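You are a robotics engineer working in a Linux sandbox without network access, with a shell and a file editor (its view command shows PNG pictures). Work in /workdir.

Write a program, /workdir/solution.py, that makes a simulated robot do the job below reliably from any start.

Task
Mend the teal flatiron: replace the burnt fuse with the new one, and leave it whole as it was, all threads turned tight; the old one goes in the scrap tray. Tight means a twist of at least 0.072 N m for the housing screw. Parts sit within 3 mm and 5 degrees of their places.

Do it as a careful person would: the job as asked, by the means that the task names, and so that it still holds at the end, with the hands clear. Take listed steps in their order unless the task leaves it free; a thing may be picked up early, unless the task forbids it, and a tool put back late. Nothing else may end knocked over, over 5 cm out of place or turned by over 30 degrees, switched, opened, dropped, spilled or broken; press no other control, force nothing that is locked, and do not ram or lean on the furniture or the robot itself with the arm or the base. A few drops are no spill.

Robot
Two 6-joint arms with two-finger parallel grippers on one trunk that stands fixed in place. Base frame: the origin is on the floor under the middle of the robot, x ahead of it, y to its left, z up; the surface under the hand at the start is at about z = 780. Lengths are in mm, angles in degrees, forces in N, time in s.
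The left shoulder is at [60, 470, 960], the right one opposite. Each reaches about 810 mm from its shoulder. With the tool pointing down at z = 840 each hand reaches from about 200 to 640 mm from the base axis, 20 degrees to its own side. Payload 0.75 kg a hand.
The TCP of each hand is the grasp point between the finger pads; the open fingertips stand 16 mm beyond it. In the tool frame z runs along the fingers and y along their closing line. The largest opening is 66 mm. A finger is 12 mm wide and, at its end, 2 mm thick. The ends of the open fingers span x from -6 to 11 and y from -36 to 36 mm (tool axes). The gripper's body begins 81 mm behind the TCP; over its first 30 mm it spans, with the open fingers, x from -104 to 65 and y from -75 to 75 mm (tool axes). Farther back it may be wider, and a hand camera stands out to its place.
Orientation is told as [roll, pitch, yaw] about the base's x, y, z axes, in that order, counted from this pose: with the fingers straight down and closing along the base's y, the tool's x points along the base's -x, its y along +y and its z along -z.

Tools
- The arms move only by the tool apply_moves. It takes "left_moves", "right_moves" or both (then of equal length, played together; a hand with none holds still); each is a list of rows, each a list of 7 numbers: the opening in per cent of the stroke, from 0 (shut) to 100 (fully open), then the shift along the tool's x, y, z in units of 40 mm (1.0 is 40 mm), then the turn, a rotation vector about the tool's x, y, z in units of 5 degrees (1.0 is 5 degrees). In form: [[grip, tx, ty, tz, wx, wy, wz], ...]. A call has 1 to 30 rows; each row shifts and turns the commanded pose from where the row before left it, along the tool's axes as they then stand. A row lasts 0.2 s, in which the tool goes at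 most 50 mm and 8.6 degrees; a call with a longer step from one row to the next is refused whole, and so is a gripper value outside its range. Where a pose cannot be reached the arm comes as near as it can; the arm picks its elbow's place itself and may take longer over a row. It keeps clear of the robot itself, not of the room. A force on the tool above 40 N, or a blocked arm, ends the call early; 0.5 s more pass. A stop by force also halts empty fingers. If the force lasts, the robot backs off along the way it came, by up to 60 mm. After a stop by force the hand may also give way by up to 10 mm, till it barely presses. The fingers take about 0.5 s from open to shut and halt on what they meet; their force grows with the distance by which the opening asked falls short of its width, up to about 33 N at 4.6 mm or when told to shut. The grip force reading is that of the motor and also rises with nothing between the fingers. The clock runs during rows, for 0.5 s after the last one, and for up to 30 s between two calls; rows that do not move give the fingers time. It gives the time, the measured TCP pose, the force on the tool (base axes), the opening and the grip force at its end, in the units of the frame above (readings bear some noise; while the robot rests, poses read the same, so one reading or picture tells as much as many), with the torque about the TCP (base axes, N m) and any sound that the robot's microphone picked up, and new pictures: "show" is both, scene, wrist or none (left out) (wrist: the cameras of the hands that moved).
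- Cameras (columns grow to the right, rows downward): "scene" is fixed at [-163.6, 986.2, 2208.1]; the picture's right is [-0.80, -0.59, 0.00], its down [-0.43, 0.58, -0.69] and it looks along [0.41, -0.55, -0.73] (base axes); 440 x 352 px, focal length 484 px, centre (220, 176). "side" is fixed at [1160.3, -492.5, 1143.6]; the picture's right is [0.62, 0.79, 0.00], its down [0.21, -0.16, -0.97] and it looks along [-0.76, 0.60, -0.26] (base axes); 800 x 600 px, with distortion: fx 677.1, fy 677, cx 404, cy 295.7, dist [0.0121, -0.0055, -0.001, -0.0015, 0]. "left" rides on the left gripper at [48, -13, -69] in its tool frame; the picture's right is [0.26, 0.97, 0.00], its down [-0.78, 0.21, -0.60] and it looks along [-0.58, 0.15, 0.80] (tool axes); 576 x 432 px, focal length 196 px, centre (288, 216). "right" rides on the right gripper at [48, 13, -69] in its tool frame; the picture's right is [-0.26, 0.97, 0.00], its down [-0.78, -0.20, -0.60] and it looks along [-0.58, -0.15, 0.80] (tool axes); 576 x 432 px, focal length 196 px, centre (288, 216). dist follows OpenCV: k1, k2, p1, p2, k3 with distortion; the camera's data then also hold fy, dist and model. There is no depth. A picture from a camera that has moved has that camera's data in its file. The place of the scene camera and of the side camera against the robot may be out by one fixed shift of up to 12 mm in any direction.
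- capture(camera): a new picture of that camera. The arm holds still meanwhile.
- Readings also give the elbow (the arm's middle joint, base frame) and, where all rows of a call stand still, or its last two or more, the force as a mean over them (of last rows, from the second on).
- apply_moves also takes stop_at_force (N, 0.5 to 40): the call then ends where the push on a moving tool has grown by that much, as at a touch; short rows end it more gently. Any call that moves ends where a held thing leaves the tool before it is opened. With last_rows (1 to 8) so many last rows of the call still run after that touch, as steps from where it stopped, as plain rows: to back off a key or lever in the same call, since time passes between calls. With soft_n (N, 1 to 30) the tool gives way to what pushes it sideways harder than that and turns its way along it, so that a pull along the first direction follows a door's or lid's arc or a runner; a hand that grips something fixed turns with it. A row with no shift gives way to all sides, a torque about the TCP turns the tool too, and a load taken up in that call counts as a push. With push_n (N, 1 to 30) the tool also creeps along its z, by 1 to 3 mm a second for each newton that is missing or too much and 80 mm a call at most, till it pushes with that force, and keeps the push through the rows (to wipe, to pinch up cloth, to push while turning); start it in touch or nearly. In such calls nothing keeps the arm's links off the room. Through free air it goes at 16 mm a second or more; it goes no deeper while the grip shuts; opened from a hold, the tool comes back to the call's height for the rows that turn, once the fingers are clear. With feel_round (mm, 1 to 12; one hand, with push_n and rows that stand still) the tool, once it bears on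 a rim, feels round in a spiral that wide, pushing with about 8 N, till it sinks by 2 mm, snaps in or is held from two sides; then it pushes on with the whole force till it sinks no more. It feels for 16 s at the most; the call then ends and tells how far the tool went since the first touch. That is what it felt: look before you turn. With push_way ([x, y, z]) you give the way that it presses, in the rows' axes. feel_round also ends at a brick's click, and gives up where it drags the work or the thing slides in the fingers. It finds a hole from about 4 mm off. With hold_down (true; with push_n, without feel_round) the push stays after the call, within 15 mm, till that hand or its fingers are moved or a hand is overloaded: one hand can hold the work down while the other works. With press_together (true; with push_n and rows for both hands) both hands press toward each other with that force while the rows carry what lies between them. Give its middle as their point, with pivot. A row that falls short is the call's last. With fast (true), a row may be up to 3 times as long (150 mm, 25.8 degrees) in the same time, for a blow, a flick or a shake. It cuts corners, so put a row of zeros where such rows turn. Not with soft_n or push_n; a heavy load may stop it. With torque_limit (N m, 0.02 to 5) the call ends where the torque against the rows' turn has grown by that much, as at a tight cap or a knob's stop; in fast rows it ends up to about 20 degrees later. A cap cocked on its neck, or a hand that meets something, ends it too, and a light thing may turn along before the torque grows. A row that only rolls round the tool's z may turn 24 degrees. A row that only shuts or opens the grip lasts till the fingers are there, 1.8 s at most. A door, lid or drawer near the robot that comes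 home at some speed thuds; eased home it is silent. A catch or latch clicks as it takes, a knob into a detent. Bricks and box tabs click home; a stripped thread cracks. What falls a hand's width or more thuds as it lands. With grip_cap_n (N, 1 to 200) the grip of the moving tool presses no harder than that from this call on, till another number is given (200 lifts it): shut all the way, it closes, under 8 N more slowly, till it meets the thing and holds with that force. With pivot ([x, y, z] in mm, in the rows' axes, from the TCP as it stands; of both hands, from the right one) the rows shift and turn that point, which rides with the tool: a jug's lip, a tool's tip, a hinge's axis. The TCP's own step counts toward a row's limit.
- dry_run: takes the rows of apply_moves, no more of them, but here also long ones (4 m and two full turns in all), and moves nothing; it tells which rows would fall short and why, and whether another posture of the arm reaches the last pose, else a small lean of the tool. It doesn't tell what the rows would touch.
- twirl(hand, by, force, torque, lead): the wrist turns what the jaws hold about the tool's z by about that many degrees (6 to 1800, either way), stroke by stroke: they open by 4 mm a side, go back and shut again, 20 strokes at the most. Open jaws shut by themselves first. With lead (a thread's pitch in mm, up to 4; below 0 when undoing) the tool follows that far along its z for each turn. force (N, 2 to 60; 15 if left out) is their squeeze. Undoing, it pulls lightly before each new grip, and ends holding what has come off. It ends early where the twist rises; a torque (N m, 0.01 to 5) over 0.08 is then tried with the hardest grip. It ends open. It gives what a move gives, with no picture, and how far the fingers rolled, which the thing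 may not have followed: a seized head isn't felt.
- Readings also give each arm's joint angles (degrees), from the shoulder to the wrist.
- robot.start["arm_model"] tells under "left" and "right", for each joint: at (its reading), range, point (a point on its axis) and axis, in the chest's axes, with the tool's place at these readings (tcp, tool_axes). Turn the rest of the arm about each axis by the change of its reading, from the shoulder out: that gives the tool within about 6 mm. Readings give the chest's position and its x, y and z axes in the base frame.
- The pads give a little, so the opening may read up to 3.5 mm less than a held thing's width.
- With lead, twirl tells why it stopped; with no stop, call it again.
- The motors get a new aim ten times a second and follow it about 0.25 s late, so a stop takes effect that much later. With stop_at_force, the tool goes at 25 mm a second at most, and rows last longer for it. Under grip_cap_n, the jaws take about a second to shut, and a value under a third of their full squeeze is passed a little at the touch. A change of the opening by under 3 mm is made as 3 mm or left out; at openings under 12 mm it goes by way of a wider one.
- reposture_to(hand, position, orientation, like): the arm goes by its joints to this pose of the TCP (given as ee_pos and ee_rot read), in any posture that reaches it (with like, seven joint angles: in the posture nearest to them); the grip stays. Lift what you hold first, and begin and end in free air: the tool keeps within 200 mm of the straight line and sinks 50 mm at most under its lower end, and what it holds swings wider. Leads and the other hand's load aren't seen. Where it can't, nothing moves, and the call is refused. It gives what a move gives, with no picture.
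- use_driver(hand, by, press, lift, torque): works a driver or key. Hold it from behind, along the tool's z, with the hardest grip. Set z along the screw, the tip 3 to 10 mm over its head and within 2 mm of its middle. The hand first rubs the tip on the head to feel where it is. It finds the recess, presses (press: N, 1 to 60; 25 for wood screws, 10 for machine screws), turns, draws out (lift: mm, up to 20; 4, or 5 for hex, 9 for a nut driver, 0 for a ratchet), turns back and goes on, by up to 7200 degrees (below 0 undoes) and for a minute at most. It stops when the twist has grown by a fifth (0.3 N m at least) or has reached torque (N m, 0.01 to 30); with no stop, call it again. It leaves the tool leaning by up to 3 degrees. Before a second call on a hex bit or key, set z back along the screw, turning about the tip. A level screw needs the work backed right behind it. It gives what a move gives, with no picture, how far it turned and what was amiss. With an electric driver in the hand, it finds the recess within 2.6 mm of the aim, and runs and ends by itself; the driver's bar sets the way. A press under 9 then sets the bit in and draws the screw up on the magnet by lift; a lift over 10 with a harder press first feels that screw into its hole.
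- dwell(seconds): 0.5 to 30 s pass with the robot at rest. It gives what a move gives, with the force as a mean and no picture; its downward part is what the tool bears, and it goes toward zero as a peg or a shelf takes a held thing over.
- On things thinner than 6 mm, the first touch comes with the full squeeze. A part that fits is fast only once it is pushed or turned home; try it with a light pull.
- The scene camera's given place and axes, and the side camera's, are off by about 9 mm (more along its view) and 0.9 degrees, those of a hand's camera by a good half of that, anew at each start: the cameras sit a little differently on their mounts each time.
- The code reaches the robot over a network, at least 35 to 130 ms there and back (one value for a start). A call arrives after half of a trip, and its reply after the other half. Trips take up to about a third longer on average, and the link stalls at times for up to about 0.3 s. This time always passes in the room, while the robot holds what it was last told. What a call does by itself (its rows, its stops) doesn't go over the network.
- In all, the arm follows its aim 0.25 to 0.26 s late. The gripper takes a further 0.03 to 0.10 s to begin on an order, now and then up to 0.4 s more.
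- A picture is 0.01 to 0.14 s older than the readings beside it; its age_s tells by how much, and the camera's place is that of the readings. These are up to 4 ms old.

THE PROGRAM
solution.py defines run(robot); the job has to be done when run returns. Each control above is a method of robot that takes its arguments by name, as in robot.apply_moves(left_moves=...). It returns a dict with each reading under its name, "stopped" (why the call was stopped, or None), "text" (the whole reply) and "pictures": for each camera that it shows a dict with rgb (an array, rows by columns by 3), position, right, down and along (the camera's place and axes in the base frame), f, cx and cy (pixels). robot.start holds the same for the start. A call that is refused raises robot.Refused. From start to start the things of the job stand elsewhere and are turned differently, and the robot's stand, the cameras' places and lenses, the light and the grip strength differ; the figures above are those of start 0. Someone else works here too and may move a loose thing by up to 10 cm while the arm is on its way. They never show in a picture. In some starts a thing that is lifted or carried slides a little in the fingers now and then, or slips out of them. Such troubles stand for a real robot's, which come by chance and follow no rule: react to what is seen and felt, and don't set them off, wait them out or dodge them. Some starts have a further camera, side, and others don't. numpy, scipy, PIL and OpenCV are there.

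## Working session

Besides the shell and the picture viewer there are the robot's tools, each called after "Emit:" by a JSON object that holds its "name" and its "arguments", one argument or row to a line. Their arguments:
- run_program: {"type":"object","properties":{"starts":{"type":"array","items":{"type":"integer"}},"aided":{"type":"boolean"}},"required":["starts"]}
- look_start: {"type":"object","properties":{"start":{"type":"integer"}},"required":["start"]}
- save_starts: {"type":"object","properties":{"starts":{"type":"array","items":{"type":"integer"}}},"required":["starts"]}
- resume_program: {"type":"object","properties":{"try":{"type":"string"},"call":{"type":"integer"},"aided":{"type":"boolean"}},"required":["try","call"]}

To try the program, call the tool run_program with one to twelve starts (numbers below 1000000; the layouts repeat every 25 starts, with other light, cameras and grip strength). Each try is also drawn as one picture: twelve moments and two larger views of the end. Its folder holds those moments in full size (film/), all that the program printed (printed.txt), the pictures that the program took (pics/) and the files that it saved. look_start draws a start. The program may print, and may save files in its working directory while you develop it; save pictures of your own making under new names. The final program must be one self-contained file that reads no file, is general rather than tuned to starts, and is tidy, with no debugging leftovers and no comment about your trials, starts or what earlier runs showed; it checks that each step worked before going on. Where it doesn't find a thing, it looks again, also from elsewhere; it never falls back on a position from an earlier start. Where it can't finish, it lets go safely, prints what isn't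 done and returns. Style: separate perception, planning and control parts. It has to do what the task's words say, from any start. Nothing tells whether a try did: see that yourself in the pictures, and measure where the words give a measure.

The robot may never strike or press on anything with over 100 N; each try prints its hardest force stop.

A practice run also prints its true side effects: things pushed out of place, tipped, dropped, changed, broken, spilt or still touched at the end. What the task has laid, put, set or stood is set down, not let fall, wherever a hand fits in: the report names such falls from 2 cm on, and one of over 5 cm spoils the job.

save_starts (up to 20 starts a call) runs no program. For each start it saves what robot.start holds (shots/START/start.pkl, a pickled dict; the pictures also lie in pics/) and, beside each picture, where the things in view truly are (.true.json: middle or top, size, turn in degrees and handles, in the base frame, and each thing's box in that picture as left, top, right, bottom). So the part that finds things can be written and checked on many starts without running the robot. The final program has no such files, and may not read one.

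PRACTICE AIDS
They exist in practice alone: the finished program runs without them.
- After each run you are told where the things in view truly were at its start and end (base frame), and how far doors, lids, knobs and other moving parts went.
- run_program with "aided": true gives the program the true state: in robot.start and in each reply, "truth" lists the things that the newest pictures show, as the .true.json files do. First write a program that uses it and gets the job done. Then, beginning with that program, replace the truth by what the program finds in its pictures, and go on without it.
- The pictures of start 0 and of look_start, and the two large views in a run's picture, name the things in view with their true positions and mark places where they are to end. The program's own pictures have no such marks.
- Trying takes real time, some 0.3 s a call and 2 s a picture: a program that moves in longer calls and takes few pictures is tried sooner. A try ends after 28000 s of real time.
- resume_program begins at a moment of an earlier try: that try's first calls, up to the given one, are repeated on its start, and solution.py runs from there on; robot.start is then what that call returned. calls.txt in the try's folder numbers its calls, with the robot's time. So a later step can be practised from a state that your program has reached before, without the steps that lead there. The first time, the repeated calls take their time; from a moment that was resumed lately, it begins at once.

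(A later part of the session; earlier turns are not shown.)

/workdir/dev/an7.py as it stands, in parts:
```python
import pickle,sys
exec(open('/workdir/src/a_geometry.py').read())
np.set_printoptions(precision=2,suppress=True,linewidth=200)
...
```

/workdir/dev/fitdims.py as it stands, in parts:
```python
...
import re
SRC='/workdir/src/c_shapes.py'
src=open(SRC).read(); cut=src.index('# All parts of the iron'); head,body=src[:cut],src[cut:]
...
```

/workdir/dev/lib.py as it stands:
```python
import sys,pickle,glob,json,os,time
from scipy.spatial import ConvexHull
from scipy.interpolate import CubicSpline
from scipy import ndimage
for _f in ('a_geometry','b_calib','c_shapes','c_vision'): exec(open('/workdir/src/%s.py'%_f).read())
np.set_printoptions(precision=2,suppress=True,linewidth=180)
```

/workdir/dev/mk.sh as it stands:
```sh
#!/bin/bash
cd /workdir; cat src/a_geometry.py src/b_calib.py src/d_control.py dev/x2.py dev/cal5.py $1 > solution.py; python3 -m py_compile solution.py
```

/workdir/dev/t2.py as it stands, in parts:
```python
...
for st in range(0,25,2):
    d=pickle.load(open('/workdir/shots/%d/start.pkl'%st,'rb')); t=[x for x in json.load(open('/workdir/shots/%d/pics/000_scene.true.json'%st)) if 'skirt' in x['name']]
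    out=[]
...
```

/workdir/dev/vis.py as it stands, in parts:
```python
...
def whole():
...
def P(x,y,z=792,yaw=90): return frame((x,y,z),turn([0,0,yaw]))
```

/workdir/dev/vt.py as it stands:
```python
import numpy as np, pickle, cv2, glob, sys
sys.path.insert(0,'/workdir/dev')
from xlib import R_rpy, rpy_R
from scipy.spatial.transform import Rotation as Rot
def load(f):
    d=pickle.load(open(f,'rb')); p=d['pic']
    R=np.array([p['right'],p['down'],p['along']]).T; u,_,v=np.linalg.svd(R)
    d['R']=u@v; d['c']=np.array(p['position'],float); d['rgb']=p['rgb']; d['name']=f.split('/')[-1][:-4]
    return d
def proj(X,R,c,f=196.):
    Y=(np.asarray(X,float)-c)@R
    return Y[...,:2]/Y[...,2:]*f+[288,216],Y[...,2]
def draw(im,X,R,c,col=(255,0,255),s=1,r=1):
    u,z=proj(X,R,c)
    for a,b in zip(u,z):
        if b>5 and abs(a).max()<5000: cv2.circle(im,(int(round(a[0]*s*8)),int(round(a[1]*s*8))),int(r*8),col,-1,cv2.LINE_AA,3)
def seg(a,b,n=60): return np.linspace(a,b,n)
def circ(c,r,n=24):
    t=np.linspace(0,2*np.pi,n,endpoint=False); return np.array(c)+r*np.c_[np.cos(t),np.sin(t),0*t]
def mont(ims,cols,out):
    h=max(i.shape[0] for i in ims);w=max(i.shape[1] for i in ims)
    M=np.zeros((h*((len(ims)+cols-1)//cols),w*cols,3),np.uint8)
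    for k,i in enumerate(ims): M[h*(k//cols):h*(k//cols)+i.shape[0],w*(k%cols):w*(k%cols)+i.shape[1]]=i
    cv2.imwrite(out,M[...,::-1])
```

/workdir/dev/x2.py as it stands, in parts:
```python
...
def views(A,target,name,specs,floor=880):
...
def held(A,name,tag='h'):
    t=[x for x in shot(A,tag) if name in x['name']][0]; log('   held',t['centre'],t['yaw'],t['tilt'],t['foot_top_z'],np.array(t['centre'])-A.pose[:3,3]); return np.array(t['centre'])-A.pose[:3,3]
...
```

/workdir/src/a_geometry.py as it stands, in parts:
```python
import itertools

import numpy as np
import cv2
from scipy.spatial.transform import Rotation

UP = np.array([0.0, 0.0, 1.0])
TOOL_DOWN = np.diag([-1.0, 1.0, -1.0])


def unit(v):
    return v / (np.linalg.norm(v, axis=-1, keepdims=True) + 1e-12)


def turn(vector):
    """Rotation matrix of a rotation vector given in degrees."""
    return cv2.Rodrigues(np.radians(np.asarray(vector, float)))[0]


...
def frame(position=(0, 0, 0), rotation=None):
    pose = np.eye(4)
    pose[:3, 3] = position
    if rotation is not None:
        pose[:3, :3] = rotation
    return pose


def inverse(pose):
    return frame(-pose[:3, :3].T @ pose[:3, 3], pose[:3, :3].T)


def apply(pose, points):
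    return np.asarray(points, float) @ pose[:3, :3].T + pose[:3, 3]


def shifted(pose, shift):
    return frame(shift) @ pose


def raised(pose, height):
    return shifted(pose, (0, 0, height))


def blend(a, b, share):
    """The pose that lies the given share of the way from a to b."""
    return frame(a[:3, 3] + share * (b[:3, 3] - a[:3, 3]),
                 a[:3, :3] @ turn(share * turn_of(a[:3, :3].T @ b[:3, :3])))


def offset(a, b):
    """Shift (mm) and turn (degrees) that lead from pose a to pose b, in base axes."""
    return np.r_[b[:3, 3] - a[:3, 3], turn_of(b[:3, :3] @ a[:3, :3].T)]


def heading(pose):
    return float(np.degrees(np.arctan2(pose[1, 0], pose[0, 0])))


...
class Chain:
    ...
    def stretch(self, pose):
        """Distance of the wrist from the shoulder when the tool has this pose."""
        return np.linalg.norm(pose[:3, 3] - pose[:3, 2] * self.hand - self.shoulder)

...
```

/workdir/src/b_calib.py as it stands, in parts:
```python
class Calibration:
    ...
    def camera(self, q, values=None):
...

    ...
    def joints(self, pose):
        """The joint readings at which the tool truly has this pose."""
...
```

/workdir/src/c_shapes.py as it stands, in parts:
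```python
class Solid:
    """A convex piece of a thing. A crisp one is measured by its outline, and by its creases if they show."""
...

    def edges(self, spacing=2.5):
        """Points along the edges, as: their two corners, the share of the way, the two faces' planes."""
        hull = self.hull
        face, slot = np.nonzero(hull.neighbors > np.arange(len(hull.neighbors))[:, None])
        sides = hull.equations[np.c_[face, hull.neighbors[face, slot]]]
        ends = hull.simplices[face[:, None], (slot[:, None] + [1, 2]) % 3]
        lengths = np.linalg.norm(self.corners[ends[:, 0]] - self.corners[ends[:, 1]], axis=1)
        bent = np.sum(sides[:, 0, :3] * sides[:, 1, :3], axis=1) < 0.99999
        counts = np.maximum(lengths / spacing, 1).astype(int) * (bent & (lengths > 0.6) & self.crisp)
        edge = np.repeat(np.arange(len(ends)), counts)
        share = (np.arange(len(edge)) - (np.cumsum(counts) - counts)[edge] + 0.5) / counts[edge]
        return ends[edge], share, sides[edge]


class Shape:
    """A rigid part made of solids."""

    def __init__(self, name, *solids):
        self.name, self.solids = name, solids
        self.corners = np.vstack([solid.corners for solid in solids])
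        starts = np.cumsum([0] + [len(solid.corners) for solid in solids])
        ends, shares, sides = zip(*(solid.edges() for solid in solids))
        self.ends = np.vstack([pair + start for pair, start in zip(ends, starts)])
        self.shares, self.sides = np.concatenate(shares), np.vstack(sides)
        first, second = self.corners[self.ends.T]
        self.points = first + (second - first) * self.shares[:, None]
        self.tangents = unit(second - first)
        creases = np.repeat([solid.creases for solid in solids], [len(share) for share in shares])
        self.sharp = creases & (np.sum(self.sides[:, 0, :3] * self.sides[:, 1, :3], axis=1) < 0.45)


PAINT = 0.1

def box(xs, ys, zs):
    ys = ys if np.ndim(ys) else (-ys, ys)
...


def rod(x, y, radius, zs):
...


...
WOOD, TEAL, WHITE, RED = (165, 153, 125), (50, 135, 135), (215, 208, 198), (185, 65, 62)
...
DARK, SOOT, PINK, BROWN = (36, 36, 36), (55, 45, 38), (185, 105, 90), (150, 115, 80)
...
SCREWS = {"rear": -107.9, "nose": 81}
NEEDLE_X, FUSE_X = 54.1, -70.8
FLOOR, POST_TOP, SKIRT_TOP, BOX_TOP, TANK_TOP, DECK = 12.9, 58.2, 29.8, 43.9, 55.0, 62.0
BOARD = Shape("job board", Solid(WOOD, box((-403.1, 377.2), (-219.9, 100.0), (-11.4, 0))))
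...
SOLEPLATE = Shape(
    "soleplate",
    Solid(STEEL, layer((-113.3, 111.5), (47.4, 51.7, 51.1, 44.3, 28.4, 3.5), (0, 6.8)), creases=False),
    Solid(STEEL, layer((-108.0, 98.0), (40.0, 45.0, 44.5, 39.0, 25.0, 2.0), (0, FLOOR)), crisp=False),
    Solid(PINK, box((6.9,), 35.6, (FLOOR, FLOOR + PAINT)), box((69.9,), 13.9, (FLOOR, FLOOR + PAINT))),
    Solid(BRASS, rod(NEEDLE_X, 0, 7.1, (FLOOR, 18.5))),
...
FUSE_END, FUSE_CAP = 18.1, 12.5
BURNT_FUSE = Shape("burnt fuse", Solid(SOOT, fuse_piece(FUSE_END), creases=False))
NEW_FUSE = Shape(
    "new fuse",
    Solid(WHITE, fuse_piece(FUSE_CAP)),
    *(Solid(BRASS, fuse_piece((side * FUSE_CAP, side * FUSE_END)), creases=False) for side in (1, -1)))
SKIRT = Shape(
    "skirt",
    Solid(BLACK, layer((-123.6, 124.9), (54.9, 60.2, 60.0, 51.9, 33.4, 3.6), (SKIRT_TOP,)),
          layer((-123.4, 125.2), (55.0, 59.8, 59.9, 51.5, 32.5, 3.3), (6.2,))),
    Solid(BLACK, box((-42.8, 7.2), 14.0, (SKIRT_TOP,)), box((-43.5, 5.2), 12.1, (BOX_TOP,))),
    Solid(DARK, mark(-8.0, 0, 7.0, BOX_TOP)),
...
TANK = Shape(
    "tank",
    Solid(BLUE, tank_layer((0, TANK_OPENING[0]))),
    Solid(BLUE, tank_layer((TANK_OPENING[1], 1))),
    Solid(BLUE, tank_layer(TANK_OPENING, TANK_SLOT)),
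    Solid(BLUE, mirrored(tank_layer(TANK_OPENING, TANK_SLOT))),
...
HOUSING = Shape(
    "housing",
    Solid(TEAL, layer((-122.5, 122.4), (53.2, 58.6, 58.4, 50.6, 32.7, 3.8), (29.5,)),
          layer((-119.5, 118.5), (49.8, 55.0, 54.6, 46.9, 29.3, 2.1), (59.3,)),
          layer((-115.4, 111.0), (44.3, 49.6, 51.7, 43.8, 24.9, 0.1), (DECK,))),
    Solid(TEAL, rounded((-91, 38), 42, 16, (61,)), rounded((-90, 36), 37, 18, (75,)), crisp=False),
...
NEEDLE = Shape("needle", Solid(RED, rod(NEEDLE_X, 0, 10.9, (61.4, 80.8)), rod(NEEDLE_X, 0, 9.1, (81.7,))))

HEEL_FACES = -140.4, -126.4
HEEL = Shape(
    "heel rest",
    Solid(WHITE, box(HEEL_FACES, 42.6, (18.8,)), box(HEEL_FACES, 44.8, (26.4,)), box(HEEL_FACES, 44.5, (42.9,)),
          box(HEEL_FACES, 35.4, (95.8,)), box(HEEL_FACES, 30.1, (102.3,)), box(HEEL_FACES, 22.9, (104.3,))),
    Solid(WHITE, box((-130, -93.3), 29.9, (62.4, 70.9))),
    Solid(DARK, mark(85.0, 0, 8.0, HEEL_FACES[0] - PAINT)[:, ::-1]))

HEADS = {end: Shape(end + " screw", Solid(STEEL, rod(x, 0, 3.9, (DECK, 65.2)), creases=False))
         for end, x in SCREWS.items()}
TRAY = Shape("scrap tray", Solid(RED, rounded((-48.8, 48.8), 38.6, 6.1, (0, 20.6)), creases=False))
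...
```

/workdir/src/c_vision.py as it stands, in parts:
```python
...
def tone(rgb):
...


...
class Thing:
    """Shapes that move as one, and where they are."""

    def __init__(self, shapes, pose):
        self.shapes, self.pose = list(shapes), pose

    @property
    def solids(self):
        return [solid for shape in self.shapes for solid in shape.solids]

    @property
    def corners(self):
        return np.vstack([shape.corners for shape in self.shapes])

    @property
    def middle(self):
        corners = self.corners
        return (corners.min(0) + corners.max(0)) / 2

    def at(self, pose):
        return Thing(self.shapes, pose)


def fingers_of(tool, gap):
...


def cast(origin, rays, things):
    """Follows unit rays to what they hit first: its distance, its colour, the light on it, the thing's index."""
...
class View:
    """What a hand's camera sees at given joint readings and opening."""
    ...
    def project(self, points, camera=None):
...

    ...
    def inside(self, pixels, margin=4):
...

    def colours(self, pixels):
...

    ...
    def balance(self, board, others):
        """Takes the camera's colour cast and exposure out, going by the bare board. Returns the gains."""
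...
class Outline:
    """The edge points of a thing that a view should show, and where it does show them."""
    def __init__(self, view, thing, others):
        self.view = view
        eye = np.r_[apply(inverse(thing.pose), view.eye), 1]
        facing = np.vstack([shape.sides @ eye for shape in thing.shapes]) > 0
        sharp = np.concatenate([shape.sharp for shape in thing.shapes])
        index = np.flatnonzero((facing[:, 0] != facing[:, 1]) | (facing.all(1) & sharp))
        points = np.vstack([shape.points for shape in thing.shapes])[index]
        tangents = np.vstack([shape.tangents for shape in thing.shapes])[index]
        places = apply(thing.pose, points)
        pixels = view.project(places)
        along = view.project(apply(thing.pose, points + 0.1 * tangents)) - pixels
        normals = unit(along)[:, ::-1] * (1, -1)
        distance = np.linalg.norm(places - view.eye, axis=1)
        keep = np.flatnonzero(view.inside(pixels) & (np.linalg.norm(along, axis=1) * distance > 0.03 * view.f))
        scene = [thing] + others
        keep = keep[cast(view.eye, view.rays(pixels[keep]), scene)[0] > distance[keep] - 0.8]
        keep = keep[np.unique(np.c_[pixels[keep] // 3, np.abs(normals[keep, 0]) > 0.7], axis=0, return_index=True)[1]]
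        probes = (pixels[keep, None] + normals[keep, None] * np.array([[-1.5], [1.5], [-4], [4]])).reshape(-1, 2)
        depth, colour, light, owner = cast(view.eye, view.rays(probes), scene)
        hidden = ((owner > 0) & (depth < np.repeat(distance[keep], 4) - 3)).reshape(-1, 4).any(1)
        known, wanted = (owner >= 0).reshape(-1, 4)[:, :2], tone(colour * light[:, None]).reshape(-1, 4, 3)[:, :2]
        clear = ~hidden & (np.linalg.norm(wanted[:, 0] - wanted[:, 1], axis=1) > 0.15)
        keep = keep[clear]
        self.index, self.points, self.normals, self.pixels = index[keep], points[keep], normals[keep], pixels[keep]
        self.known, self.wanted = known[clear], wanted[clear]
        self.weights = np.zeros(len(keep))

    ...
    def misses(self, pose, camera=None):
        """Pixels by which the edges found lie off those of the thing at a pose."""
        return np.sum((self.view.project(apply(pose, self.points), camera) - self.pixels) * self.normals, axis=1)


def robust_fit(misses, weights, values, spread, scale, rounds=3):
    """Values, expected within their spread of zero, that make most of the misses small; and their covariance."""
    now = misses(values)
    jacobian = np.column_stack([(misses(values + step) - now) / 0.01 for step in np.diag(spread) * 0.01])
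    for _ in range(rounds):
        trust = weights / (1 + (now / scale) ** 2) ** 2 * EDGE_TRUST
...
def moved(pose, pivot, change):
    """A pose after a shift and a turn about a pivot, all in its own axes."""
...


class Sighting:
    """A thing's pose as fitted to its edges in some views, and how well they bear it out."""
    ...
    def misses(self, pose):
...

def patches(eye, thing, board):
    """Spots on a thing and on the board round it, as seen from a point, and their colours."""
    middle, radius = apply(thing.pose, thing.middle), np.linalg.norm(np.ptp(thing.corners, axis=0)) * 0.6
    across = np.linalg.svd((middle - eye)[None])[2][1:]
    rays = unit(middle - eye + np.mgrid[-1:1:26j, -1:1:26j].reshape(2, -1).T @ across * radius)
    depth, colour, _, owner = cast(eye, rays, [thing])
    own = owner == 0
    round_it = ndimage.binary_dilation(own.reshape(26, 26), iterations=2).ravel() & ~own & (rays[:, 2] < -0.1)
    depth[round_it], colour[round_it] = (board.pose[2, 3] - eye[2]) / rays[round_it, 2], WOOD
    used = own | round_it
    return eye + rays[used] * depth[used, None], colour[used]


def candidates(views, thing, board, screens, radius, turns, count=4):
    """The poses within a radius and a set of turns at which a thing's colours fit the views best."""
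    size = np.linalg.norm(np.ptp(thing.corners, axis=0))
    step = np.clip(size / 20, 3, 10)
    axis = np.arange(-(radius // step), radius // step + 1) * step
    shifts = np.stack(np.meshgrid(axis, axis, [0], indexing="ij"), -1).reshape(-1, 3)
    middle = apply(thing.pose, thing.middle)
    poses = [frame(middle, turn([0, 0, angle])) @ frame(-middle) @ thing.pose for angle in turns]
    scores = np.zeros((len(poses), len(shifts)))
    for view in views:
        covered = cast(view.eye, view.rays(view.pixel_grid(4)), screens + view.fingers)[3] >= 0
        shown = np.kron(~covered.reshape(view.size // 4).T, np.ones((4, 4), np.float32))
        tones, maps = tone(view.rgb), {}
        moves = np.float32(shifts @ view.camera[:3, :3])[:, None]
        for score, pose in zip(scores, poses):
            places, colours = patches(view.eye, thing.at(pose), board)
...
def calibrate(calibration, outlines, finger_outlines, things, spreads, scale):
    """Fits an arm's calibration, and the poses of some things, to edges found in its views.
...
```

```bash
cd /workdir; sed -i "s/json.load(open('\/workdir\/shots\/%d\/pics\/000_scene.true.json'%st)) if/json.load(open('\/workdir\/shots\/%d\/pics\/000_scene.true.json'%st))['things'] if/" dev/t2.py; python3 dev/t2.py
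```

```text
0 [455.0, 33.0] 0.15/0.91/161(458,31,89) 0.14/0.43/218(454,19,-112) 1.0s | 0.16/0.83/248(453,29,89) 0.09/0.77/172(448,14,-113) 0.9s
2 [355.0, -17.0] 0.15/0.04/327(418,241,0) 0.13/0.77/320(343,-31,88) 0.8s | 0.21/0.82/340(344,-6,91) 0.12/0.39/401(346,-90,-90) 0.9s
4 [405.0, 33.0] 0.10/0.28/267(691,232,-72) 0.10/0.61/336(409,46,92) 0.9s | 0.20/0.85/278(407,27,91) 0.13/0.41/289(399,-29,-102) 0.9s
6 [455.0, 33.0] 0.13/0.08/201(534,295,-19) 0.10/0.11/92(551,336,20) 0.9s | 0.12/0.77/122(464,47,89) 0.10/0.70/106(461,34,-113) 0.9s
8 [505.0, 133.0] 0.12/0.53/251(514,112,-115) 0.11/0.90/234(508,119,89) 0.9s | 0.07/0.14/262(209,-108,110) 0.06/0.12/361(272,-176,71) 0.9s
10 [355.0, 33.0] 0.13/0.06/316(434,296,-7) 0.12/0.84/421(359,29,88) 0.8s | 0.21/0.88/300(376,22,86) 0.13/0.36/329(368,-79,-94) 1.0s
12 [405.0, 133.0] 0.06/0.22/119(296,-172,-86) 0.06/0.14/249(199,310,-97) 0.9s | 0.14/0.87/194(413,129,89) 0.10/0.15/239(475,-214,26) 0.9s
14 [405.0, 33.0] 0.20/0.03/258(468,298,-6) 0.18/0.09/361(390,266,-3) 0.9s | 0.18/0.67/329(397,34,90) 0.11/0.07/261(252,-213,88) 0.9s
16 [405.0, 83.0] 0.16/0.87/235(417,97,88) 0.13/0.07/158(497,329,-9) 0.9s | 0.14/0.81/270(373,95,91) 0.08/0.50/228(369,58,-104) 1.0s
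18 [405.0, 133.0] 0.07/0.18/138(560,333,-25) 0.05/0.72/269(418,135,89) 1.0s | 0.14/0.10/329(412,-224,59) 0.12/0.57/325(400,111,92) 0.9s
20 [405.0, 133.0] 0.08/0.07/315(464,286,-51) 0.06/0.77/375(402,119,89) 0.9s | 0.15/0.80/234(404,144,91) 0.11/0.49/210(396,117,-108) 0.9s
22 [505.0, 183.0] 0.11/0.89/162(514,174,87) 0.09/0.50/193(512,163,-117) 1.0s | 0.13/0.17/313(470,-213,63) 0.13/0.12/292(511,-230,22) 0.9s
24 [455.0, 83.0] 0.15/0.57/274(464,83,-113) 0.13/0.91/240(466,94,89) 1.0s | 0.14/0.84/205(431,91,92) 0.09/0.18/235(472,-236,19) 0.9s
```

```bash
cd /workdir
git init -q 2>/dev/null; printf 'runs\nshots\nv\ndata\npics\nstart0\n__pycache__\n' > .gitignore; git add -A >/dev/null 2>&1; git commit -qm "shapes+vision" 2>&1 | tail -1
cp src/d_control.py dev/old_control.py; sed -i 's#src/d_control.py#dev/old_control.py#' dev/mk.sh; mv src/d_control.py src/e_arm.py
python3 - <<'E'
s=open('/workdir/src/c_shapes.py').read()
s=s.replace('''    def edges(self, spacing=2.5):''','''    def edges(self, spacing):''')
s=s.replace("(bent & (lengths > 0.6) & self.crisp)","(bent & (lengths > 0.6))")
i=s.index('class Shape:'); j=s.index('PAINT = 0.1')
s=s[:i]+'''class Shape:
    """A rigid part made of solids, with points along its edges to measure it by and to keep clear of."""

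    def __init__(self, *solids):
        self.solids = solids
        self.corners = np.vstack([solid.corners for solid in solids])
        edges = [solid.edges(2.5) for solid in solids]
        points, self.tangents, self.sides = (np.vstack(each) for each in zip(*edges))
        counts = [len(each[0]) for each in edges]
        self.points, self.crisp = points, np.repeat([solid.crisp for solid in solids], counts)
        self.sharp = (np.repeat([solid.creases for solid in solids], counts)
                      & (np.sum(self.sides[:, 0, :3] * self.sides[:, 1, :3], axis=1) < 0.45))
        self.skin = points[np.unique(points // 6, axis=0, return_index=True)[1]]


'''+s[j:]
s=s.replace('''        """Points along the edges, as: their two corners, the share of the way, the two faces' planes."""''','''        """Points along the edges, the edges' directions there and the planes of the two faces that meet."""''')
s=s.replace('''        ends = hull.simplices[face[:, None], (slot[:, None] + [1, 2]) % 3]
        lengths = np.linalg.norm(self.corners[ends[:, 0]] - self.corners[ends[:, 1]], axis=1)
''','''        first, second = (self.corners[hull.simplices[face, (slot + k) % 3]] for k in (1, 2))
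        lengths = np.linalg.norm(second - first, axis=1)
''')
s=s.replace("np.repeat(np.arange(len(ends)), counts)","np.repeat(np.arange(len(face)), counts)")
s=s.replace("        return ends[edge], share, sides[edge]","        return first[edge] + (second - first)[edge] * share[:, None], unit(second - first)[edge], sides[edge]")
import re
s=re.sub(r'Shape\(\n    "[a-z ]+",\n','Shape(\n',s); s=re.sub(r'Shape\("[a-z ]+", ','Shape(',s); s=s.replace('Shape(end + " screw", ','Shape(')
s=s.replace('''HEEL_FACES = -140.4''','''LOOSE_NEEDLE = Shape(Solid(RED, rod(NEEDLE_X, 0, 3, (16, DECK)), crisp=False),
                     Solid(RED, rod(NEEDLE_X, 0, 12, (DECK, 88)), crisp=False))

HEEL_FACES = -140.4''')
s+='''PALM = Shape(Solid(DARK, box((-22, 30), 75, (-60, -81))), Solid(DARK, box((-104, 65), 75, (-76, -170))),
             Solid(DARK, box((-104, -60), 25, (-65, -81))))

# What stands behind the board is not looked at, so the hands stay out of there.
BACKDROP = Shape(Solid(DARK, box((-500, 500), (-400, -245), (-12, 260))))
'''
open('/workdir/src/c_shapes.py','w').write(s)
s=open('/workdir/src/c_vision.py').read()
s=s.replace('''        index = np.flatnonzero((facing[:, 0] != facing[:, 1]) | (facing.all(1) & sharp))
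''','''        crisp = np.concatenate([shape.crisp for shape in thing.shapes])
        index = np.flatnonzero(crisp & ((facing[:, 0] != facing[:, 1]) | (facing.all(1) & sharp)))
''')
s=s.replace("self.index, self.points, self.normals, self.pixels = index[keep], points[keep], normals[keep], pixels[keep]","self.points, self.normals, self.pixels = points[keep], normals[keep], pixels[keep]")
s=s.replace('''    def at(self, pose):
        return Thing(self.shapes, pose)
''','''    @property
    def foot(self):
        """The height, in its own frame, of what it stands on."""
        return self.shapes[0].corners[:, 2].min()

    @property
    def place(self):
        return apply(self.pose, self.middle)

    def at(self, pose):
        return Thing(self.shapes, pose)
''')
s+='''

class BoardMap:
    """Which cells of the job board were last seen bare."""

    CELL = 5.0

    def __init__(self, board):
        self.board = board
        low, high = board.corners.min(0), board.corners.max(0)
        self.cells = np.moveaxis(np.mgrid[low[0] + 2:high[0]:self.CELL, low[1] + 2:high[1]:self.CELL, 0:1], 0, -1)[:, :, 0]
        self.bare = np.zeros(self.cells.shape[:2], bool)

    def update(self, view, things):
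        places = apply(self.board.pose, self.cells.reshape(-1, 3))
        pixels, rays = view.project(places), unit(places - view.eye)
        seen = view.inside(pixels) & (rays[:, 2] < -0.4) & (np.linalg.norm(places - view.eye, axis=1) < 620)
        seen[seen] = cast(view.eye, rays[seen], things + view.fingers)[3] < 0
        seen = ndimage.binary_erosion(seen.reshape(self.bare.shape), border_value=1)
        gap = tone(view.colours(pixels.reshape(*seen.shape, 2))) - tone(WOOD)
        level = gap.mean(-1)
        bare = (np.linalg.norm(gap - level[..., None], axis=-1) < 0.085) & (level > -0.5) & (level < 0.2)
        self.bare[seen & bare] = True
        self.bare[seen & ~bare & (rays[:, 2].reshape(seen.shape) < -0.75)] = False

    def covered(self, thing, margin):
        """The cells under a thing, and those within a margin of it."""
        corners = apply(inverse(self.board.pose) @ thing.pose, thing.corners)[:, :2]
        sides = ConvexHull(corners).equations
        return (self.cells[..., :2] @ sides[:, :2].T + sides[:, 2]).max(-1) < margin
'''
open('/workdir/src/c_vision.py','w').write(s)
E
cat > dev/t3.py <<'E'
exec(open('/workdir/dev/vis.py').read())
V=whole(); WHOLE=[SOLEPLATE,SKIRT,HOUSING,NEEDLE,HEEL]+list(HEADS.values())
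iron=Thing(WHOLE,P(355,133)); board=Thing([BOARD],P(355,133)); ims=[]
for sel in ([0,3,7,11,15,19,23,27,36,39,42,43],[11],[40]):
    M=BoardMap(board)
    for i in sel: V[i].balance(board,[iron]); M.update(V[i],[iron])
    im=np.zeros(M.bare.shape+(3,),np.uint8); im[M.bare]=200; im[M.covered(iron,0)]=(0,150,150); ims.append(cv2.resize(im.transpose(1,0,2),None,fx=5,fy=5,interpolation=cv2.INTER_NEAREST))
mont(ims,1,'v/m.png')
E
python3 dev/t3.py
```

```text
bash: line 186: git: command not found
```

View /workdir/v/m.png

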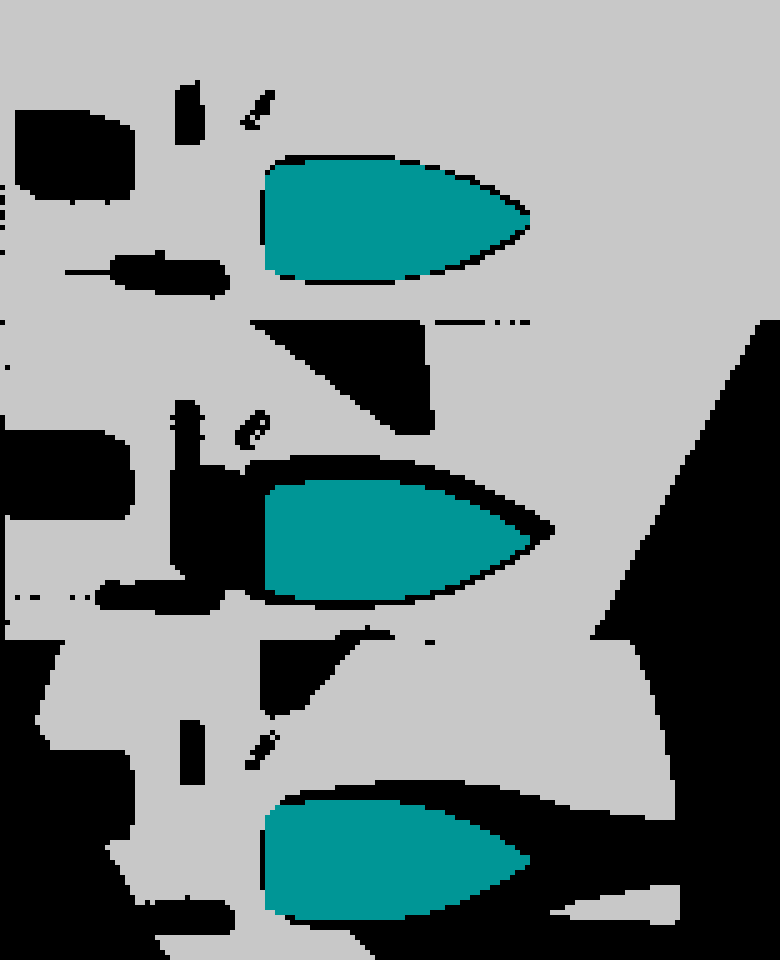

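```bash
cd /workdir; rm -f .gitignore; cat >> src/c_vision.py <<'E'


class Bench:
    """What is known of the things at the bench, kept up to date from views."""

    LYING = (4, 4, 0.7, 0.3, 0.3, 3)
    UNSURE = (8, 8, 10, 4, 4, 6)

    def __init__(self, iron):
        self.iron = iron
        self.board = Thing([BOARD], iron.pose)
        self.map = BoardMap(self.board)
        self.loose = []

    def others(self, *left_out):
        return [thing for thing in [self.iron] + self.loose if thing not in left_out]

    def laid(self, thing, place, yaw, on=None):
        """The pose of a thing that stands on the board, or at a height, with its middle over a place."""
        height = self.board.pose[2, 3] if on is None else on
        return frame((place[0], place[1], height), turn([0, 0, yaw])) @ frame(-np.r_[thing.middle[:2], thing.foot])

    def sighting(self, thing, views, spread, pose=None, **options):
        return Sighting(views, thing if pose is None else thing.at(pose), self.others(thing) + [self.board],
                        spread, **options)

    def confirm(self, thing, views, spread=LYING):
        """Corrects a thing's pose if the views show it about where it was."""
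        seen = self.sighting(thing, views, spread)
        if seen.quality < 0.55:
            return False
        thing.pose = seen.pose
        return True

    def seek(self, thing, views, radius, turns=range(0, 360, 12), spread=LYING, screens=()):
        """Searches the views for a thing that may have been shifted and turned."""
        best, best_pose = 0, None
        for score, pose in candidates(views, thing, self.board, list(screens), radius, turns):
            pose = self.sighting(thing, views, np.multiply(spread, (2, 2, 1, 1, 1, 3)), pose).pose
            seen = self.sighting(thing, views, spread, pose, reaches=(4, 2, 2))
            if seen.quality > 0.55 and seen.count >= thing.fewest_edges and seen.quality + score > best:
                best, best_pose = seen.quality + score, seen.pose
        if best_pose is not None:
            thing.pose = best_pose
        return best_pose is not None
E
python3 - <<'E'
s=open('/workdir/src/c_vision.py').read()
s=s.replace('''    def at(self, pose):
        return Thing(self.shapes, pose)
''','''    @property
    def size(self):
        return np.linalg.norm(np.ptp(self.corners, axis=0))

    @property
    def fewest_edges(self):
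        """How many edge points have to be in view to tell it from something else."""
        return 0.4 * self.size

    def at(self, pose):
        return Thing(self.shapes, pose)
''')
s=s.replace("    middle, radius = apply(thing.pose, thing.middle), np.linalg.norm(np.ptp(thing.corners, axis=0)) * 0.6\n","    middle, radius = thing.place, thing.size * 0.6\n")
s=s.replace('''    size = np.linalg.norm(np.ptp(thing.corners, axis=0))
    step = np.clip(size / 20, 3, 10)''','''    size, middle = thing.size, thing.place
    step = np.clip(size / 20, 3, 10)''')
s=s.replace("    middle = apply(thing.pose, thing.middle)\n    poses =","    poses =")
open('/workdir/src/c_vision.py','w').write(s)
E
cat > src/d_plan.py <<'E'


PAD_X, TIP_Z = 3.4, 16.7
TIP_CORNERS = box((-1.5, 8.4), (0,), (TIP_Z,))
FARTHEST = 596.0

# Where the pads go on a part: the point between them, how far past the TCP that lies, the headings
# that the tool's x may take, the width read when it is held and the opening to come with.
Hold = namedtuple("Hold", "touch depth headings width opening")
Grip = namedtuple("Grip", "arm pose hold lean")
Move = namedtuple("Move", "grip pose")
Stance = namedtuple("Stance", "arm end lean toward swing")


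class Part(Thing):
    """A part of the iron, and how it is handled.

    way_out: the shifts by which it leaves its seat. mouth: the height over the seat at which it first
    meets its guides. snap: the push that takes it home. turns: the turns at which it fits.
    """

    def __init__(self, name, shapes, holds, way_out, mouth, snap=0, turns=(0,)):
        super().__init__(shapes, np.eye(4))
        self.name, self.holds, self.way_out = name, holds, np.array(way_out, float)
        self.mouth, self.snap, self.turns = mouth, snap, turns

    def seats(self, iron_pose):
        return [moved(iron_pose, self.middle, np.array([0, 0, 0, 0, 0, angle])) for angle in self.turns]


def iron_parts():
    fuse_holds = [Hold((FUSE_X, 0, 20.5), 13, (0, 180), 35.0, 48), Hold((FUSE_X, 0, 20.5), 13, (90, -90), 11.5, 27)]
    parts = [
        Part("heel rest", [HEEL], [Hold((np.mean(HEEL_FACES), 0, 96), 2, (90, -90), 13.5, 27)],
             [(0, 0, 25), (-14, 0, 42)], 20, snap=21),
        Part("housing", [HOUSING], [Hold((-17, 0, 123), 0, (0, 180), 29.5, 46)], [(0, 0, 54)], 42),
        Part("tank", [TANK], [Hold((-18, side * 32, 51.5), 10.5, (0, 180), 32.5, 45) for side in (1, -1)],
             [(0, 0, 40)], 15),
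        Part("skirt", [SKIRT], [Hold((-18, 0, 38.5), 10.5, (0, 180), 27.3, 42)], [(0, 0, 62)], 32),
        Part("burnt fuse", [BURNT_FUSE], fuse_holds, [(0, 0, 30)], 3, turns=(0, 180)),
        Part("new fuse", [NEW_FUSE], fuse_holds, [(0, 0, 30)], 3, snap=17, turns=(0, 180)),
        Part("needle", [NEEDLE], [Hold((NEEDLE_X, 0, 74), 10, (0, 30, -30), 21.5, 36)], [(0, 0, 25)], 3, snap=16)]
    return {part.name: part for part in parts}


def aimed(point, distance, lean, toward, roll=0.0):
    """The tool pointing at a point from a distance; it leans toward a heading, which its x takes too."""
    rotation = turn([0, 0, toward + 180]) @ TOOL_DOWN @ turn([0, -lean, 0]) @ turn([0, 0, roll])
    return frame(point, rotation) @ frame((0, 0, -distance))


def hand_of(tool, gap):
    return fingers_of(tool, gap) + [Thing([PALM], tool)]


def clearance(movers, obstacles, enough=40.0):
    """The least distance between two sets of things, below zero where they overlap."""
    least = enough
    for mover, obstacle in itertools.product(movers, obstacles):
        for one, other in ((mover, obstacle), (obstacle, mover)):
            points = apply(inverse(other.pose) @ one.pose, np.vstack([shape.skin for shape in one.shapes]))
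            for shape in other.shapes:
                close = points[((points > shape.low - enough) & (points < shape.high + enough)).all(1)]
                for solid in shape.solids if len(close) else ():
                    least = min(least, (close @ solid.planes[:, :3].T + solid.planes[:, 3]).max(1).min())
    return least


def reachable(arm, pose, farthest=FARTHEST):
    if not 230 < arm.calibration.stretch(pose) <= farthest:
        return False
    q = arm.calibration.joints(pose)
    return bool((q > arm.chain.low + 7).all() and (q < arm.chain.high - 7).all() and q[4] > 12)


def within_reach(arm, pose):
    """A pose drawn toward the shoulder as far as the arm needs."""
    inward = unit((arm.chain.shoulder - pose[:3, 3]) * (1, 1, 0))
    for _ in range(100):
        if arm.calibration.stretch(pose) <= FARTHEST:
            break
        pose = shifted(pose, 4 * inward)
    return pose


def bearing(arm, point):
    """The heading from a point to the arm's shoulder."""
    way = arm.chain.shoulder - point
    return np.degrees(np.arctan2(way[1], way[0]))


def rest_pose(arm):
    return aimed(arm.chain.shoulder * (1, 1.05, 1) + (250, 0, 120), 0, 0, 180)


def stance_pose(stance, iron_pose, height, roll, along):
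    """The tool with its fingertips a height over the deck and the screw so far along its x."""
    tool = aimed((0, 0, 0), 0, stance.lean, stance.toward)
    spot = apply(tool, (along, 0, TIP_Z))
    shift = SCREWS[stance.end] - spot[0], -spot[1], DECK + height - apply(tool, TIP_CORNERS)[:, 2].min()
    return iron_pose @ shifted(tool, shift) @ frame(rotation=turn([0, 0, roll]))


class Planner:
    """Chooses arms, grips, places and ways from what is known of the bench."""

    LEANS = (0, 8, 14, 20, 26, 32, -10, -20)
    LIFT = np.array([[0.0, 0.0, 50.0]])

    def __init__(self, bench, arms):
        self.bench, self.arms = bench, arms

    def obstacles(self, *left_out):
        return self.bench.others(*left_out) + [Thing([BACKDROP], self.bench.board.pose)]

    def overhead(self, *left_out):
        """What a travelling hand keeps clear of."""
        return self.obstacles(*left_out) + [Thing([ODDS_AND_ENDS], self.bench.board.pose)]

    def nearest_first(self, point):
        return sorted(self.arms, key=lambda arm: np.linalg.norm(point - arm.chain.shoulder))

    # Ways and viewpoints

    def route(self, arm, goal, held=None, grip_pose=None):
        """Joint angles along a clear way to a pose, or None."""
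        obstacles, start = self.overhead(held), arm.pose

        def room(q):
            tool = arm.calibration.tool(q)
            load = [held.at(tool @ inverse(grip_pose))] if held else []
            return clearance(hand_of(tool, max(arm.gap, arm.opening)) + load, obstacles, 22), tool[:3, 3]

        def straight(a, b):
            count = int(np.linalg.norm(offset(a, b)) / 22) + 1
            return [arm.calibration.joints(blend(a, b, (k + 1) / count)) for k in range(count)]

        ends = [room(arm.q), room(arm.calibration.joints(goal))]
        top = max(start[2, 3], goal[2, 3])
        for level in (0, top, top + 25, top + 50, top + 80, top + 120, top + 170):
            over = [within_reach(arm, raised(pose, level - pose[2, 3])) if level else pose for pose in (start, goal)]
            first, last = (arm.calibration.joints(pose) for pose in over)
            count = int(max(np.abs(last - first).max() / 7, np.abs(last - first)[:3].max() / 3)) + 1
            path = (straight(start, over[0]) + list(np.linspace(first, last, count + 1)[1:]) + straight(over[1], goal))
            if all(free >= min([20] + [end - 1.5 + 0.15 * np.linalg.norm(place - at) for end, at in ends])
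                   for free, place in map(room, path)):
                return path
        return None

    def overview(self, arm, point, distances=(240, 180, 300), turned=0):
        """A pose from which the arm's camera sees the surroundings of a point, or None."""
        for lean, distance in itertools.product((0, 15, 30, 45), distances):
            pose = aimed(point, distance, lean, bearing(arm, point) + turned)
            if reachable(arm, pose, 585) and clearance(hand_of(pose, 66), self.overhead()) > 30:
                return pose
        return None

    def vantage(self, arm, thing, tool, opening):
        """Of some poses over a working pose, the one whose picture will tell a thing's place best."""
        best = None
        for rise in (45, 80, 120, 170):
            pose = within_reach(arm, raised(tool, rise))
            if reachable(arm, pose) and clearance(hand_of(pose, opening), self.obstacles()) > 4:
                view = View(arm.picture, arm.calibration, arm.calibration.joints(pose), opening)
                outline = Outline(view, thing, self.bench.others(thing) + [self.bench.board] + view.fingers)
                doubt = outline.doubt(thing, Bench.LYING)
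                cost = doubt[0] + doubt[1] + np.radians(doubt[5]) * thing.size / 3 + 0.002 * rise
                cost += len(outline.points) < thing.fewest_edges
                if best is None or cost < best[0]:
                    best = cost, pose
        return best and best[1]

    def calibration_poses(self, arm, count):
        """Views of the iron that between them tell the most of the arm's errors, in a short round."""
        calibration, options = arm.calibration, []
        steps = np.diag(calibration.SPREAD) * 0.01
        for x, distance, lean, aside, roll in itertools.product((-70, 50), (150, 240), (0, 20, 38), (-50, 0, 50),
                                                                (-85, 0, 85)):
            point = apply(self.bench.iron.pose, (x, 0, 55))
            pose = aimed(point, distance, lean, bearing(arm, point) + aside, roll)
            if reachable(arm, pose, 585) and clearance(hand_of(pose, 66), self.overhead(), 45) >= 45:
                q = calibration.joints(pose)
                change = [offset(calibration.camera(q), calibration.camera(q, calibration.values + s)) for s in steps]
                options.append((pose, q, np.transpose(change) / 0.01 / np.array([[1.0]] * 3 + [[0.3]] * 3)))
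        covariance, chosen = np.eye(len(steps)), []
        while options and len(chosen) < count:
            gains = [np.linalg.slogdet(np.eye(6) + change @ covariance @ change.T)[1] for _, _, change in options]
            chosen.append(options.pop(int(np.argmax(gains))))
            covariance = np.linalg.inv(np.linalg.inv(covariance) + chosen[-1][2].T @ chosen[-1][2])
        poses, q = [], arm.q
        while chosen:
            pose, q, _ = chosen.pop(int(np.argmin([np.abs(option[1] - q).max() for option in chosen])))
            poses.append(pose)
        return poses

    # Grips

    def can_hold(self, grip, part, pose, way, obstacles):
        """Whether the arm can hold a part by a grip where it lies, and along the shifts of a way."""
        tool = pose @ grip.pose
        if not all(reachable(grip.arm, shifted(tool, shift)) for shift in list(way[::-1]) + [np.zeros(3)]):
            return False
        *fingers, palm = hand_of(tool, grip.hold.opening)
        return (clearance(fingers, obstacles, 5) > -1 and clearance([palm], obstacles + [part.at(pose)], 10) > 5
                and apply(tool, PALM.corners)[:, 2].min() > self.bench.board.pose[2, 3] + 38)

    def way_out(self, part):
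        return part.way_out @ self.bench.iron.pose[:3, :3].T

    def grips(self, part, pose, way, obstacles):
        """The grips that serve for a part at a pose, the most upright first."""
        arms = self.nearest_first(apply(pose, part.middle))
        for hold, lean, arm in itertools.product(part.holds, self.LEANS, arms):
            for toward in hold.headings:
                grip = Grip(arm, aimed(hold.touch, hold.depth, lean, toward) @ frame((-PAD_X, 0, 0)), hold, lean)
                if self.can_hold(grip, part, pose, way, obstacles):
                    yield grip

    def without(self, part):
        """The obstacles to handling a part: all but itself, the tray, and what sits on it in the iron."""
        iron, shapes = self.bench.iron, self.bench.iron.shapes
        below = shapes[:shapes.index(part.shapes[0])] if part.shapes[0] in shapes else shapes
        return [Thing(below, iron.pose)] + [thing for thing in self.obstacles(iron, part) if TRAY not in thing.shapes]

    def first_grips(self, part):
        """The grips by which a part can be taken from where it is now."""
        seated = part not in self.bench.loose
        pose, way = (self.bench.iron.pose, self.way_out(part)) if seated else (part.pose, self.LIFT)
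        grips = list(self.grips(part, pose, way, self.without(part)))
        return sorted(grips, key=lambda grip: self.LEANS.index(grip.lean) + 2.5 * (grip.hold.width < 12))

    def stance(self, end):
        """How to stand over a screw: as upright as reach and the handle allow, with the widest swing."""
        iron = self.bench.iron
        outward = 0 if end == "nose" else 180
        obstacles = self.obstacles(iron) + [Thing([HANDLE, NEEDLE], iron.pose)]
        for lean in (0, 12, 16, 20, 23, 27, 31, 35):
            for swing, arm, aside in itertools.product((22.5, 18, 14), self.nearest_first(iron.place),
                                                       (0, 12, -12, 22, -22, 32, -32, 40, -40, 50, -50)):
                stance = Stance(arm, end, lean, outward + aside, min(swing, 29 - 0.4 * lean))
                poses = [stance_pose(stance, iron.pose, 0, side * stance.swing, 5.5) for side in (1, -1)]
                if all(reachable(arm, raised(pose, 22)) and clearance(hand_of(pose, 14), obstacles, 10) > 0
                       for pose in poses):
                    return stance
        return None

    # Places

    def spots(self, part, taken, margin=11):
        """Poses at which a part can stand on the bare board, the snuggest first."""
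        chart = self.bench.map
        free = chart.bare.copy()
        for thing in taken:
            free &= ~chart.covered(thing, 3)
        centre = np.array(free.shape) // 2
        origin = apply(self.bench.board.pose, chart.cells[tuple(centre)])
        found = []
        for yaw in heading(self.bench.board.pose) + np.arange(0, 360, 30):
            thing = part.at(self.bench.laid(part, origin, yaw))

            def count(cells, width, beyond):
                stamp = chart.covered(thing, width).astype(np.float32)
                padded = np.pad(cells.astype(np.float32), np.c_[centre, free.shape - centre - 1], constant_values=beyond)
                return cv2.matchTemplate(padded, stamp, cv2.TM_CCORR)

            fits = (count(~free, margin, 0) < 0.5) & (count(free & False, 2, 1) < 0.5)
            room = count(free, 50, 0)
            found += [(room[i, j], yaw, apply(self.bench.board.pose, chart.cells[i, j]))
                      for i, j in 2 * np.argwhere(fits[::2, ::2])]
        return [self.bench.laid(part, place, yaw) for _, yaw, place in sorted(found, key=lambda spot: spot[0])]

    def parking(self, parts, later=()):
        """A grip and a spot for the first of some parts, such that the others find room too; or None."""
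        jobs = [(part, self.first_grips(part)) for part in parts]
        hands = [thing for part in list(parts) + list(later) for grip in self.first_grips(part)[:1]
                 for thing in hand_of((part if part in self.bench.loose else self.bench.iron).pose @ grip.pose, 50)]
        order = sorted(range(len(jobs)), key=lambda k: -jobs[k][0].size)
        budget = [60]

        def arrange(moves, parked, used):
            if len(moves) == len(jobs):
                return moves
            part, grips = jobs[order[len(moves)]]
            budget[0] -= 1
            spots = self.spots(part, self.bench.others(part) + parked)
            obstacles = self.obstacles(part) + parked
            for grip in grips[:8]:
                tried = []
                for pose in spots:
                    if budget[0] < 0 or len(tried) == 3:
                        break
                    if (all(np.linalg.norm(offset(pose, other)) > 45 for other in tried)
                            and self.can_hold(grip, part, pose, self.LIFT, obstacles)
                            and clearance(used, [part.at(pose)], 20) > 12):
                        tried.append(pose)
                        plan = arrange(moves + [Move(grip, pose)], parked + [part.at(pose)],
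                                       used + hand_of(pose @ grip.pose, 50))
                        if plan:
                            return plan
            return None

        plan = arrange([], [], hands)
        if plan is None and len(parts) > 1:
            return self.parking(parts[:-1], later)
        return plan and plan[order.index(0)]

    def carry(self, part, goals, way):
        """The move that takes a part to one of some goals, or else to where another grip can take it on."""
        obstacles, grips = self.without(part), self.first_grips(part)
        for grip, goal in itertools.product(grips, goals):
            if self.can_hold(grip, part, goal, way, obstacles):
                return Move(grip, goal), True
        onward = sorted((grip for goal in goals[::max(len(goals) // 4, 1)]
                         for grip in self.grips(part, goal, way, obstacles)),
                        key=lambda grip: self.LEANS.index(grip.lean) + 2.5 * (grip.hold.width < 12))
        spots = self.spots(part, self.bench.others(part), 22)[::-1]
        obstacles = self.obstacles(part)
        for most in (2, 6, 40):
            for pose in spots:
                if any(self.can_hold(grip, part, pose, self.LIFT, obstacles) for grip in onward[:most]):
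                    for grip in grips[:most]:
                        if self.can_hold(grip, part, pose, self.LIFT, obstacles):
                            return Move(grip, pose), False
        return None, False
E
python3 - <<'E'
s=open('/workdir/src/c_shapes.py').read()
s=s.replace('''        self.skin = points''','''        self.low, self.high = self.corners.min(0), self.corners.max(0)
        self.skin = points''')
s=s.replace('''NEEDLE = Shape(Solid(RED, rod(NEEDLE_X, 0, 10.9''','''HANDLE = Shape(*HOUSING.solids[1:])

NEEDLE = Shape(Solid(RED, rod(NEEDLE_X, 0, 10.9''')
s=s.replace('''# What stands behind the board is not looked at, so the hands stay out of there.
''','''# Room that the hands stay out of without looking: behind the board, and while travelling close over it.
''')
s+='''ODDS_AND_ENDS = Shape(Solid(DARK, box((-500, 500), (-400, 200), (-12, 24))))
'''
open('/workdir/src/c_shapes.py','w').write(s)
s=open('/workdir/src/c_vision.py').read()
s=s.replace('''        return np.sum((self.view.project(apply(pose, self.points), camera) - self.pixels) * self.normals, axis=1)
''','''        return np.sum((self.view.project(apply(pose, self.points), camera) - self.pixels) * self.normals, axis=1)

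    def doubt(self, thing, spread):
        """How unsure the thing's pose would remain if all these edges were found."""
        covariance = robust_fit(lambda change: self.misses(moved(thing.pose, thing.middle, change)),
                                np.ones(len(self.points)), np.zeros(6), np.array(spread, float), 1, rounds=1)[1]
        return np.sqrt(np.diag(covariance))
''')
open('/workdir/src/c_vision.py','w').write(s)
s=open('/workdir/src/a_geometry.py').read()
s=s.replace('''import itertools

import numpy as np
import cv2
from scipy.spatial.transform import Rotation
''','''import itertools
from collections import namedtuple

import cv2
import numpy as np
from scipy import ndimage
from scipy.interpolate import CubicSpline
from scipy.spatial import ConvexHull
from scipy.spatial.transform import Rotation
''')
open('/workdir/src/a_geometry.py','w').write(s)
E
cat > dev/lib.py <<'E'
import sys,pickle,glob,json,os,time
for _f in sorted(glob.glob('/workdir/src/*.py')): exec(compile(open(_f).read(),_f,'exec'))
np.set_printoptions(precision=1,suppress=True,linewidth=180)
E
cat > dev/t4.py <<'E'
exec(open('/workdir/dev/vis.py').read())
# stances: model clearance for the tried cases
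iron=Thing([SOLEPLATE,SKIRT,HOUSING,NEEDLE],P(355,140))
for lean,tw,sw,al,ok in [(12,-90,12,4,1),(12,-90,20,3,1),(12,-90,30,3,0),(21,-132,12,5,0),(23,-112,12,5.5,1),(31,-129,12,5.5,1),(10,-90,0,3,1),(0,-90,0,3,0),(16,-90,22,4,9),(20,-90,22,4,9),(23,-112,20,5.5,9),(31,-129,17,5.5,9)]:
    st=Stance(None,'rear',lean,tw-90,sw)
    print(lean,tw,sw,ok,[round(clearance(hand_of(stance_pose(st,iron.pose,0,s*sw,al),14),[Thing([HANDLE],iron.pose)]),1) for s in(1,-1)])
st=Stance(None,'nose',0,0,22); print([round(clearance(hand_of(stance_pose(st,iron.pose,0,s*22,5.5),14),[Thing([HANDLE,NEEDLE],iron.pose)]),1) for s in(1,-1)])
E
python3 dev/t4.py
```

```text
12 -90 12 1 [np.float64(7.2), np.float64(7.1)]
12 -90 20 1 [np.float64(5.8), np.float64(5.3)]
12 -90 30 0 [np.float64(2.4), np.float64(2.3)]
21 -132 12 0 [np.float64(-0.3), np.float64(4.3)]
23 -112 12 1 [np.float64(5.0), np.float64(8.5)]
31 -129 12 1 [np.float64(4.7), np.float64(6.7)]
10 -90 0 1 [np.float64(8.3), np.float64(8.3)]
0 -90 0 0 [np.float64(0.2), np.float64(0.2)]
16 -90 22 9 [np.float64(6.5), np.float64(6.4)]
20 -90 22 9 [np.float64(8.1), np.float64(7.2)]
23 -112 20 9 [np.float64(3.8), np.float64(9.8)]
31 -129 17 9 [np.float64(4.8), np.float64(7.6)]
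[np.float64(1.2), np.float64(1.2)]
```

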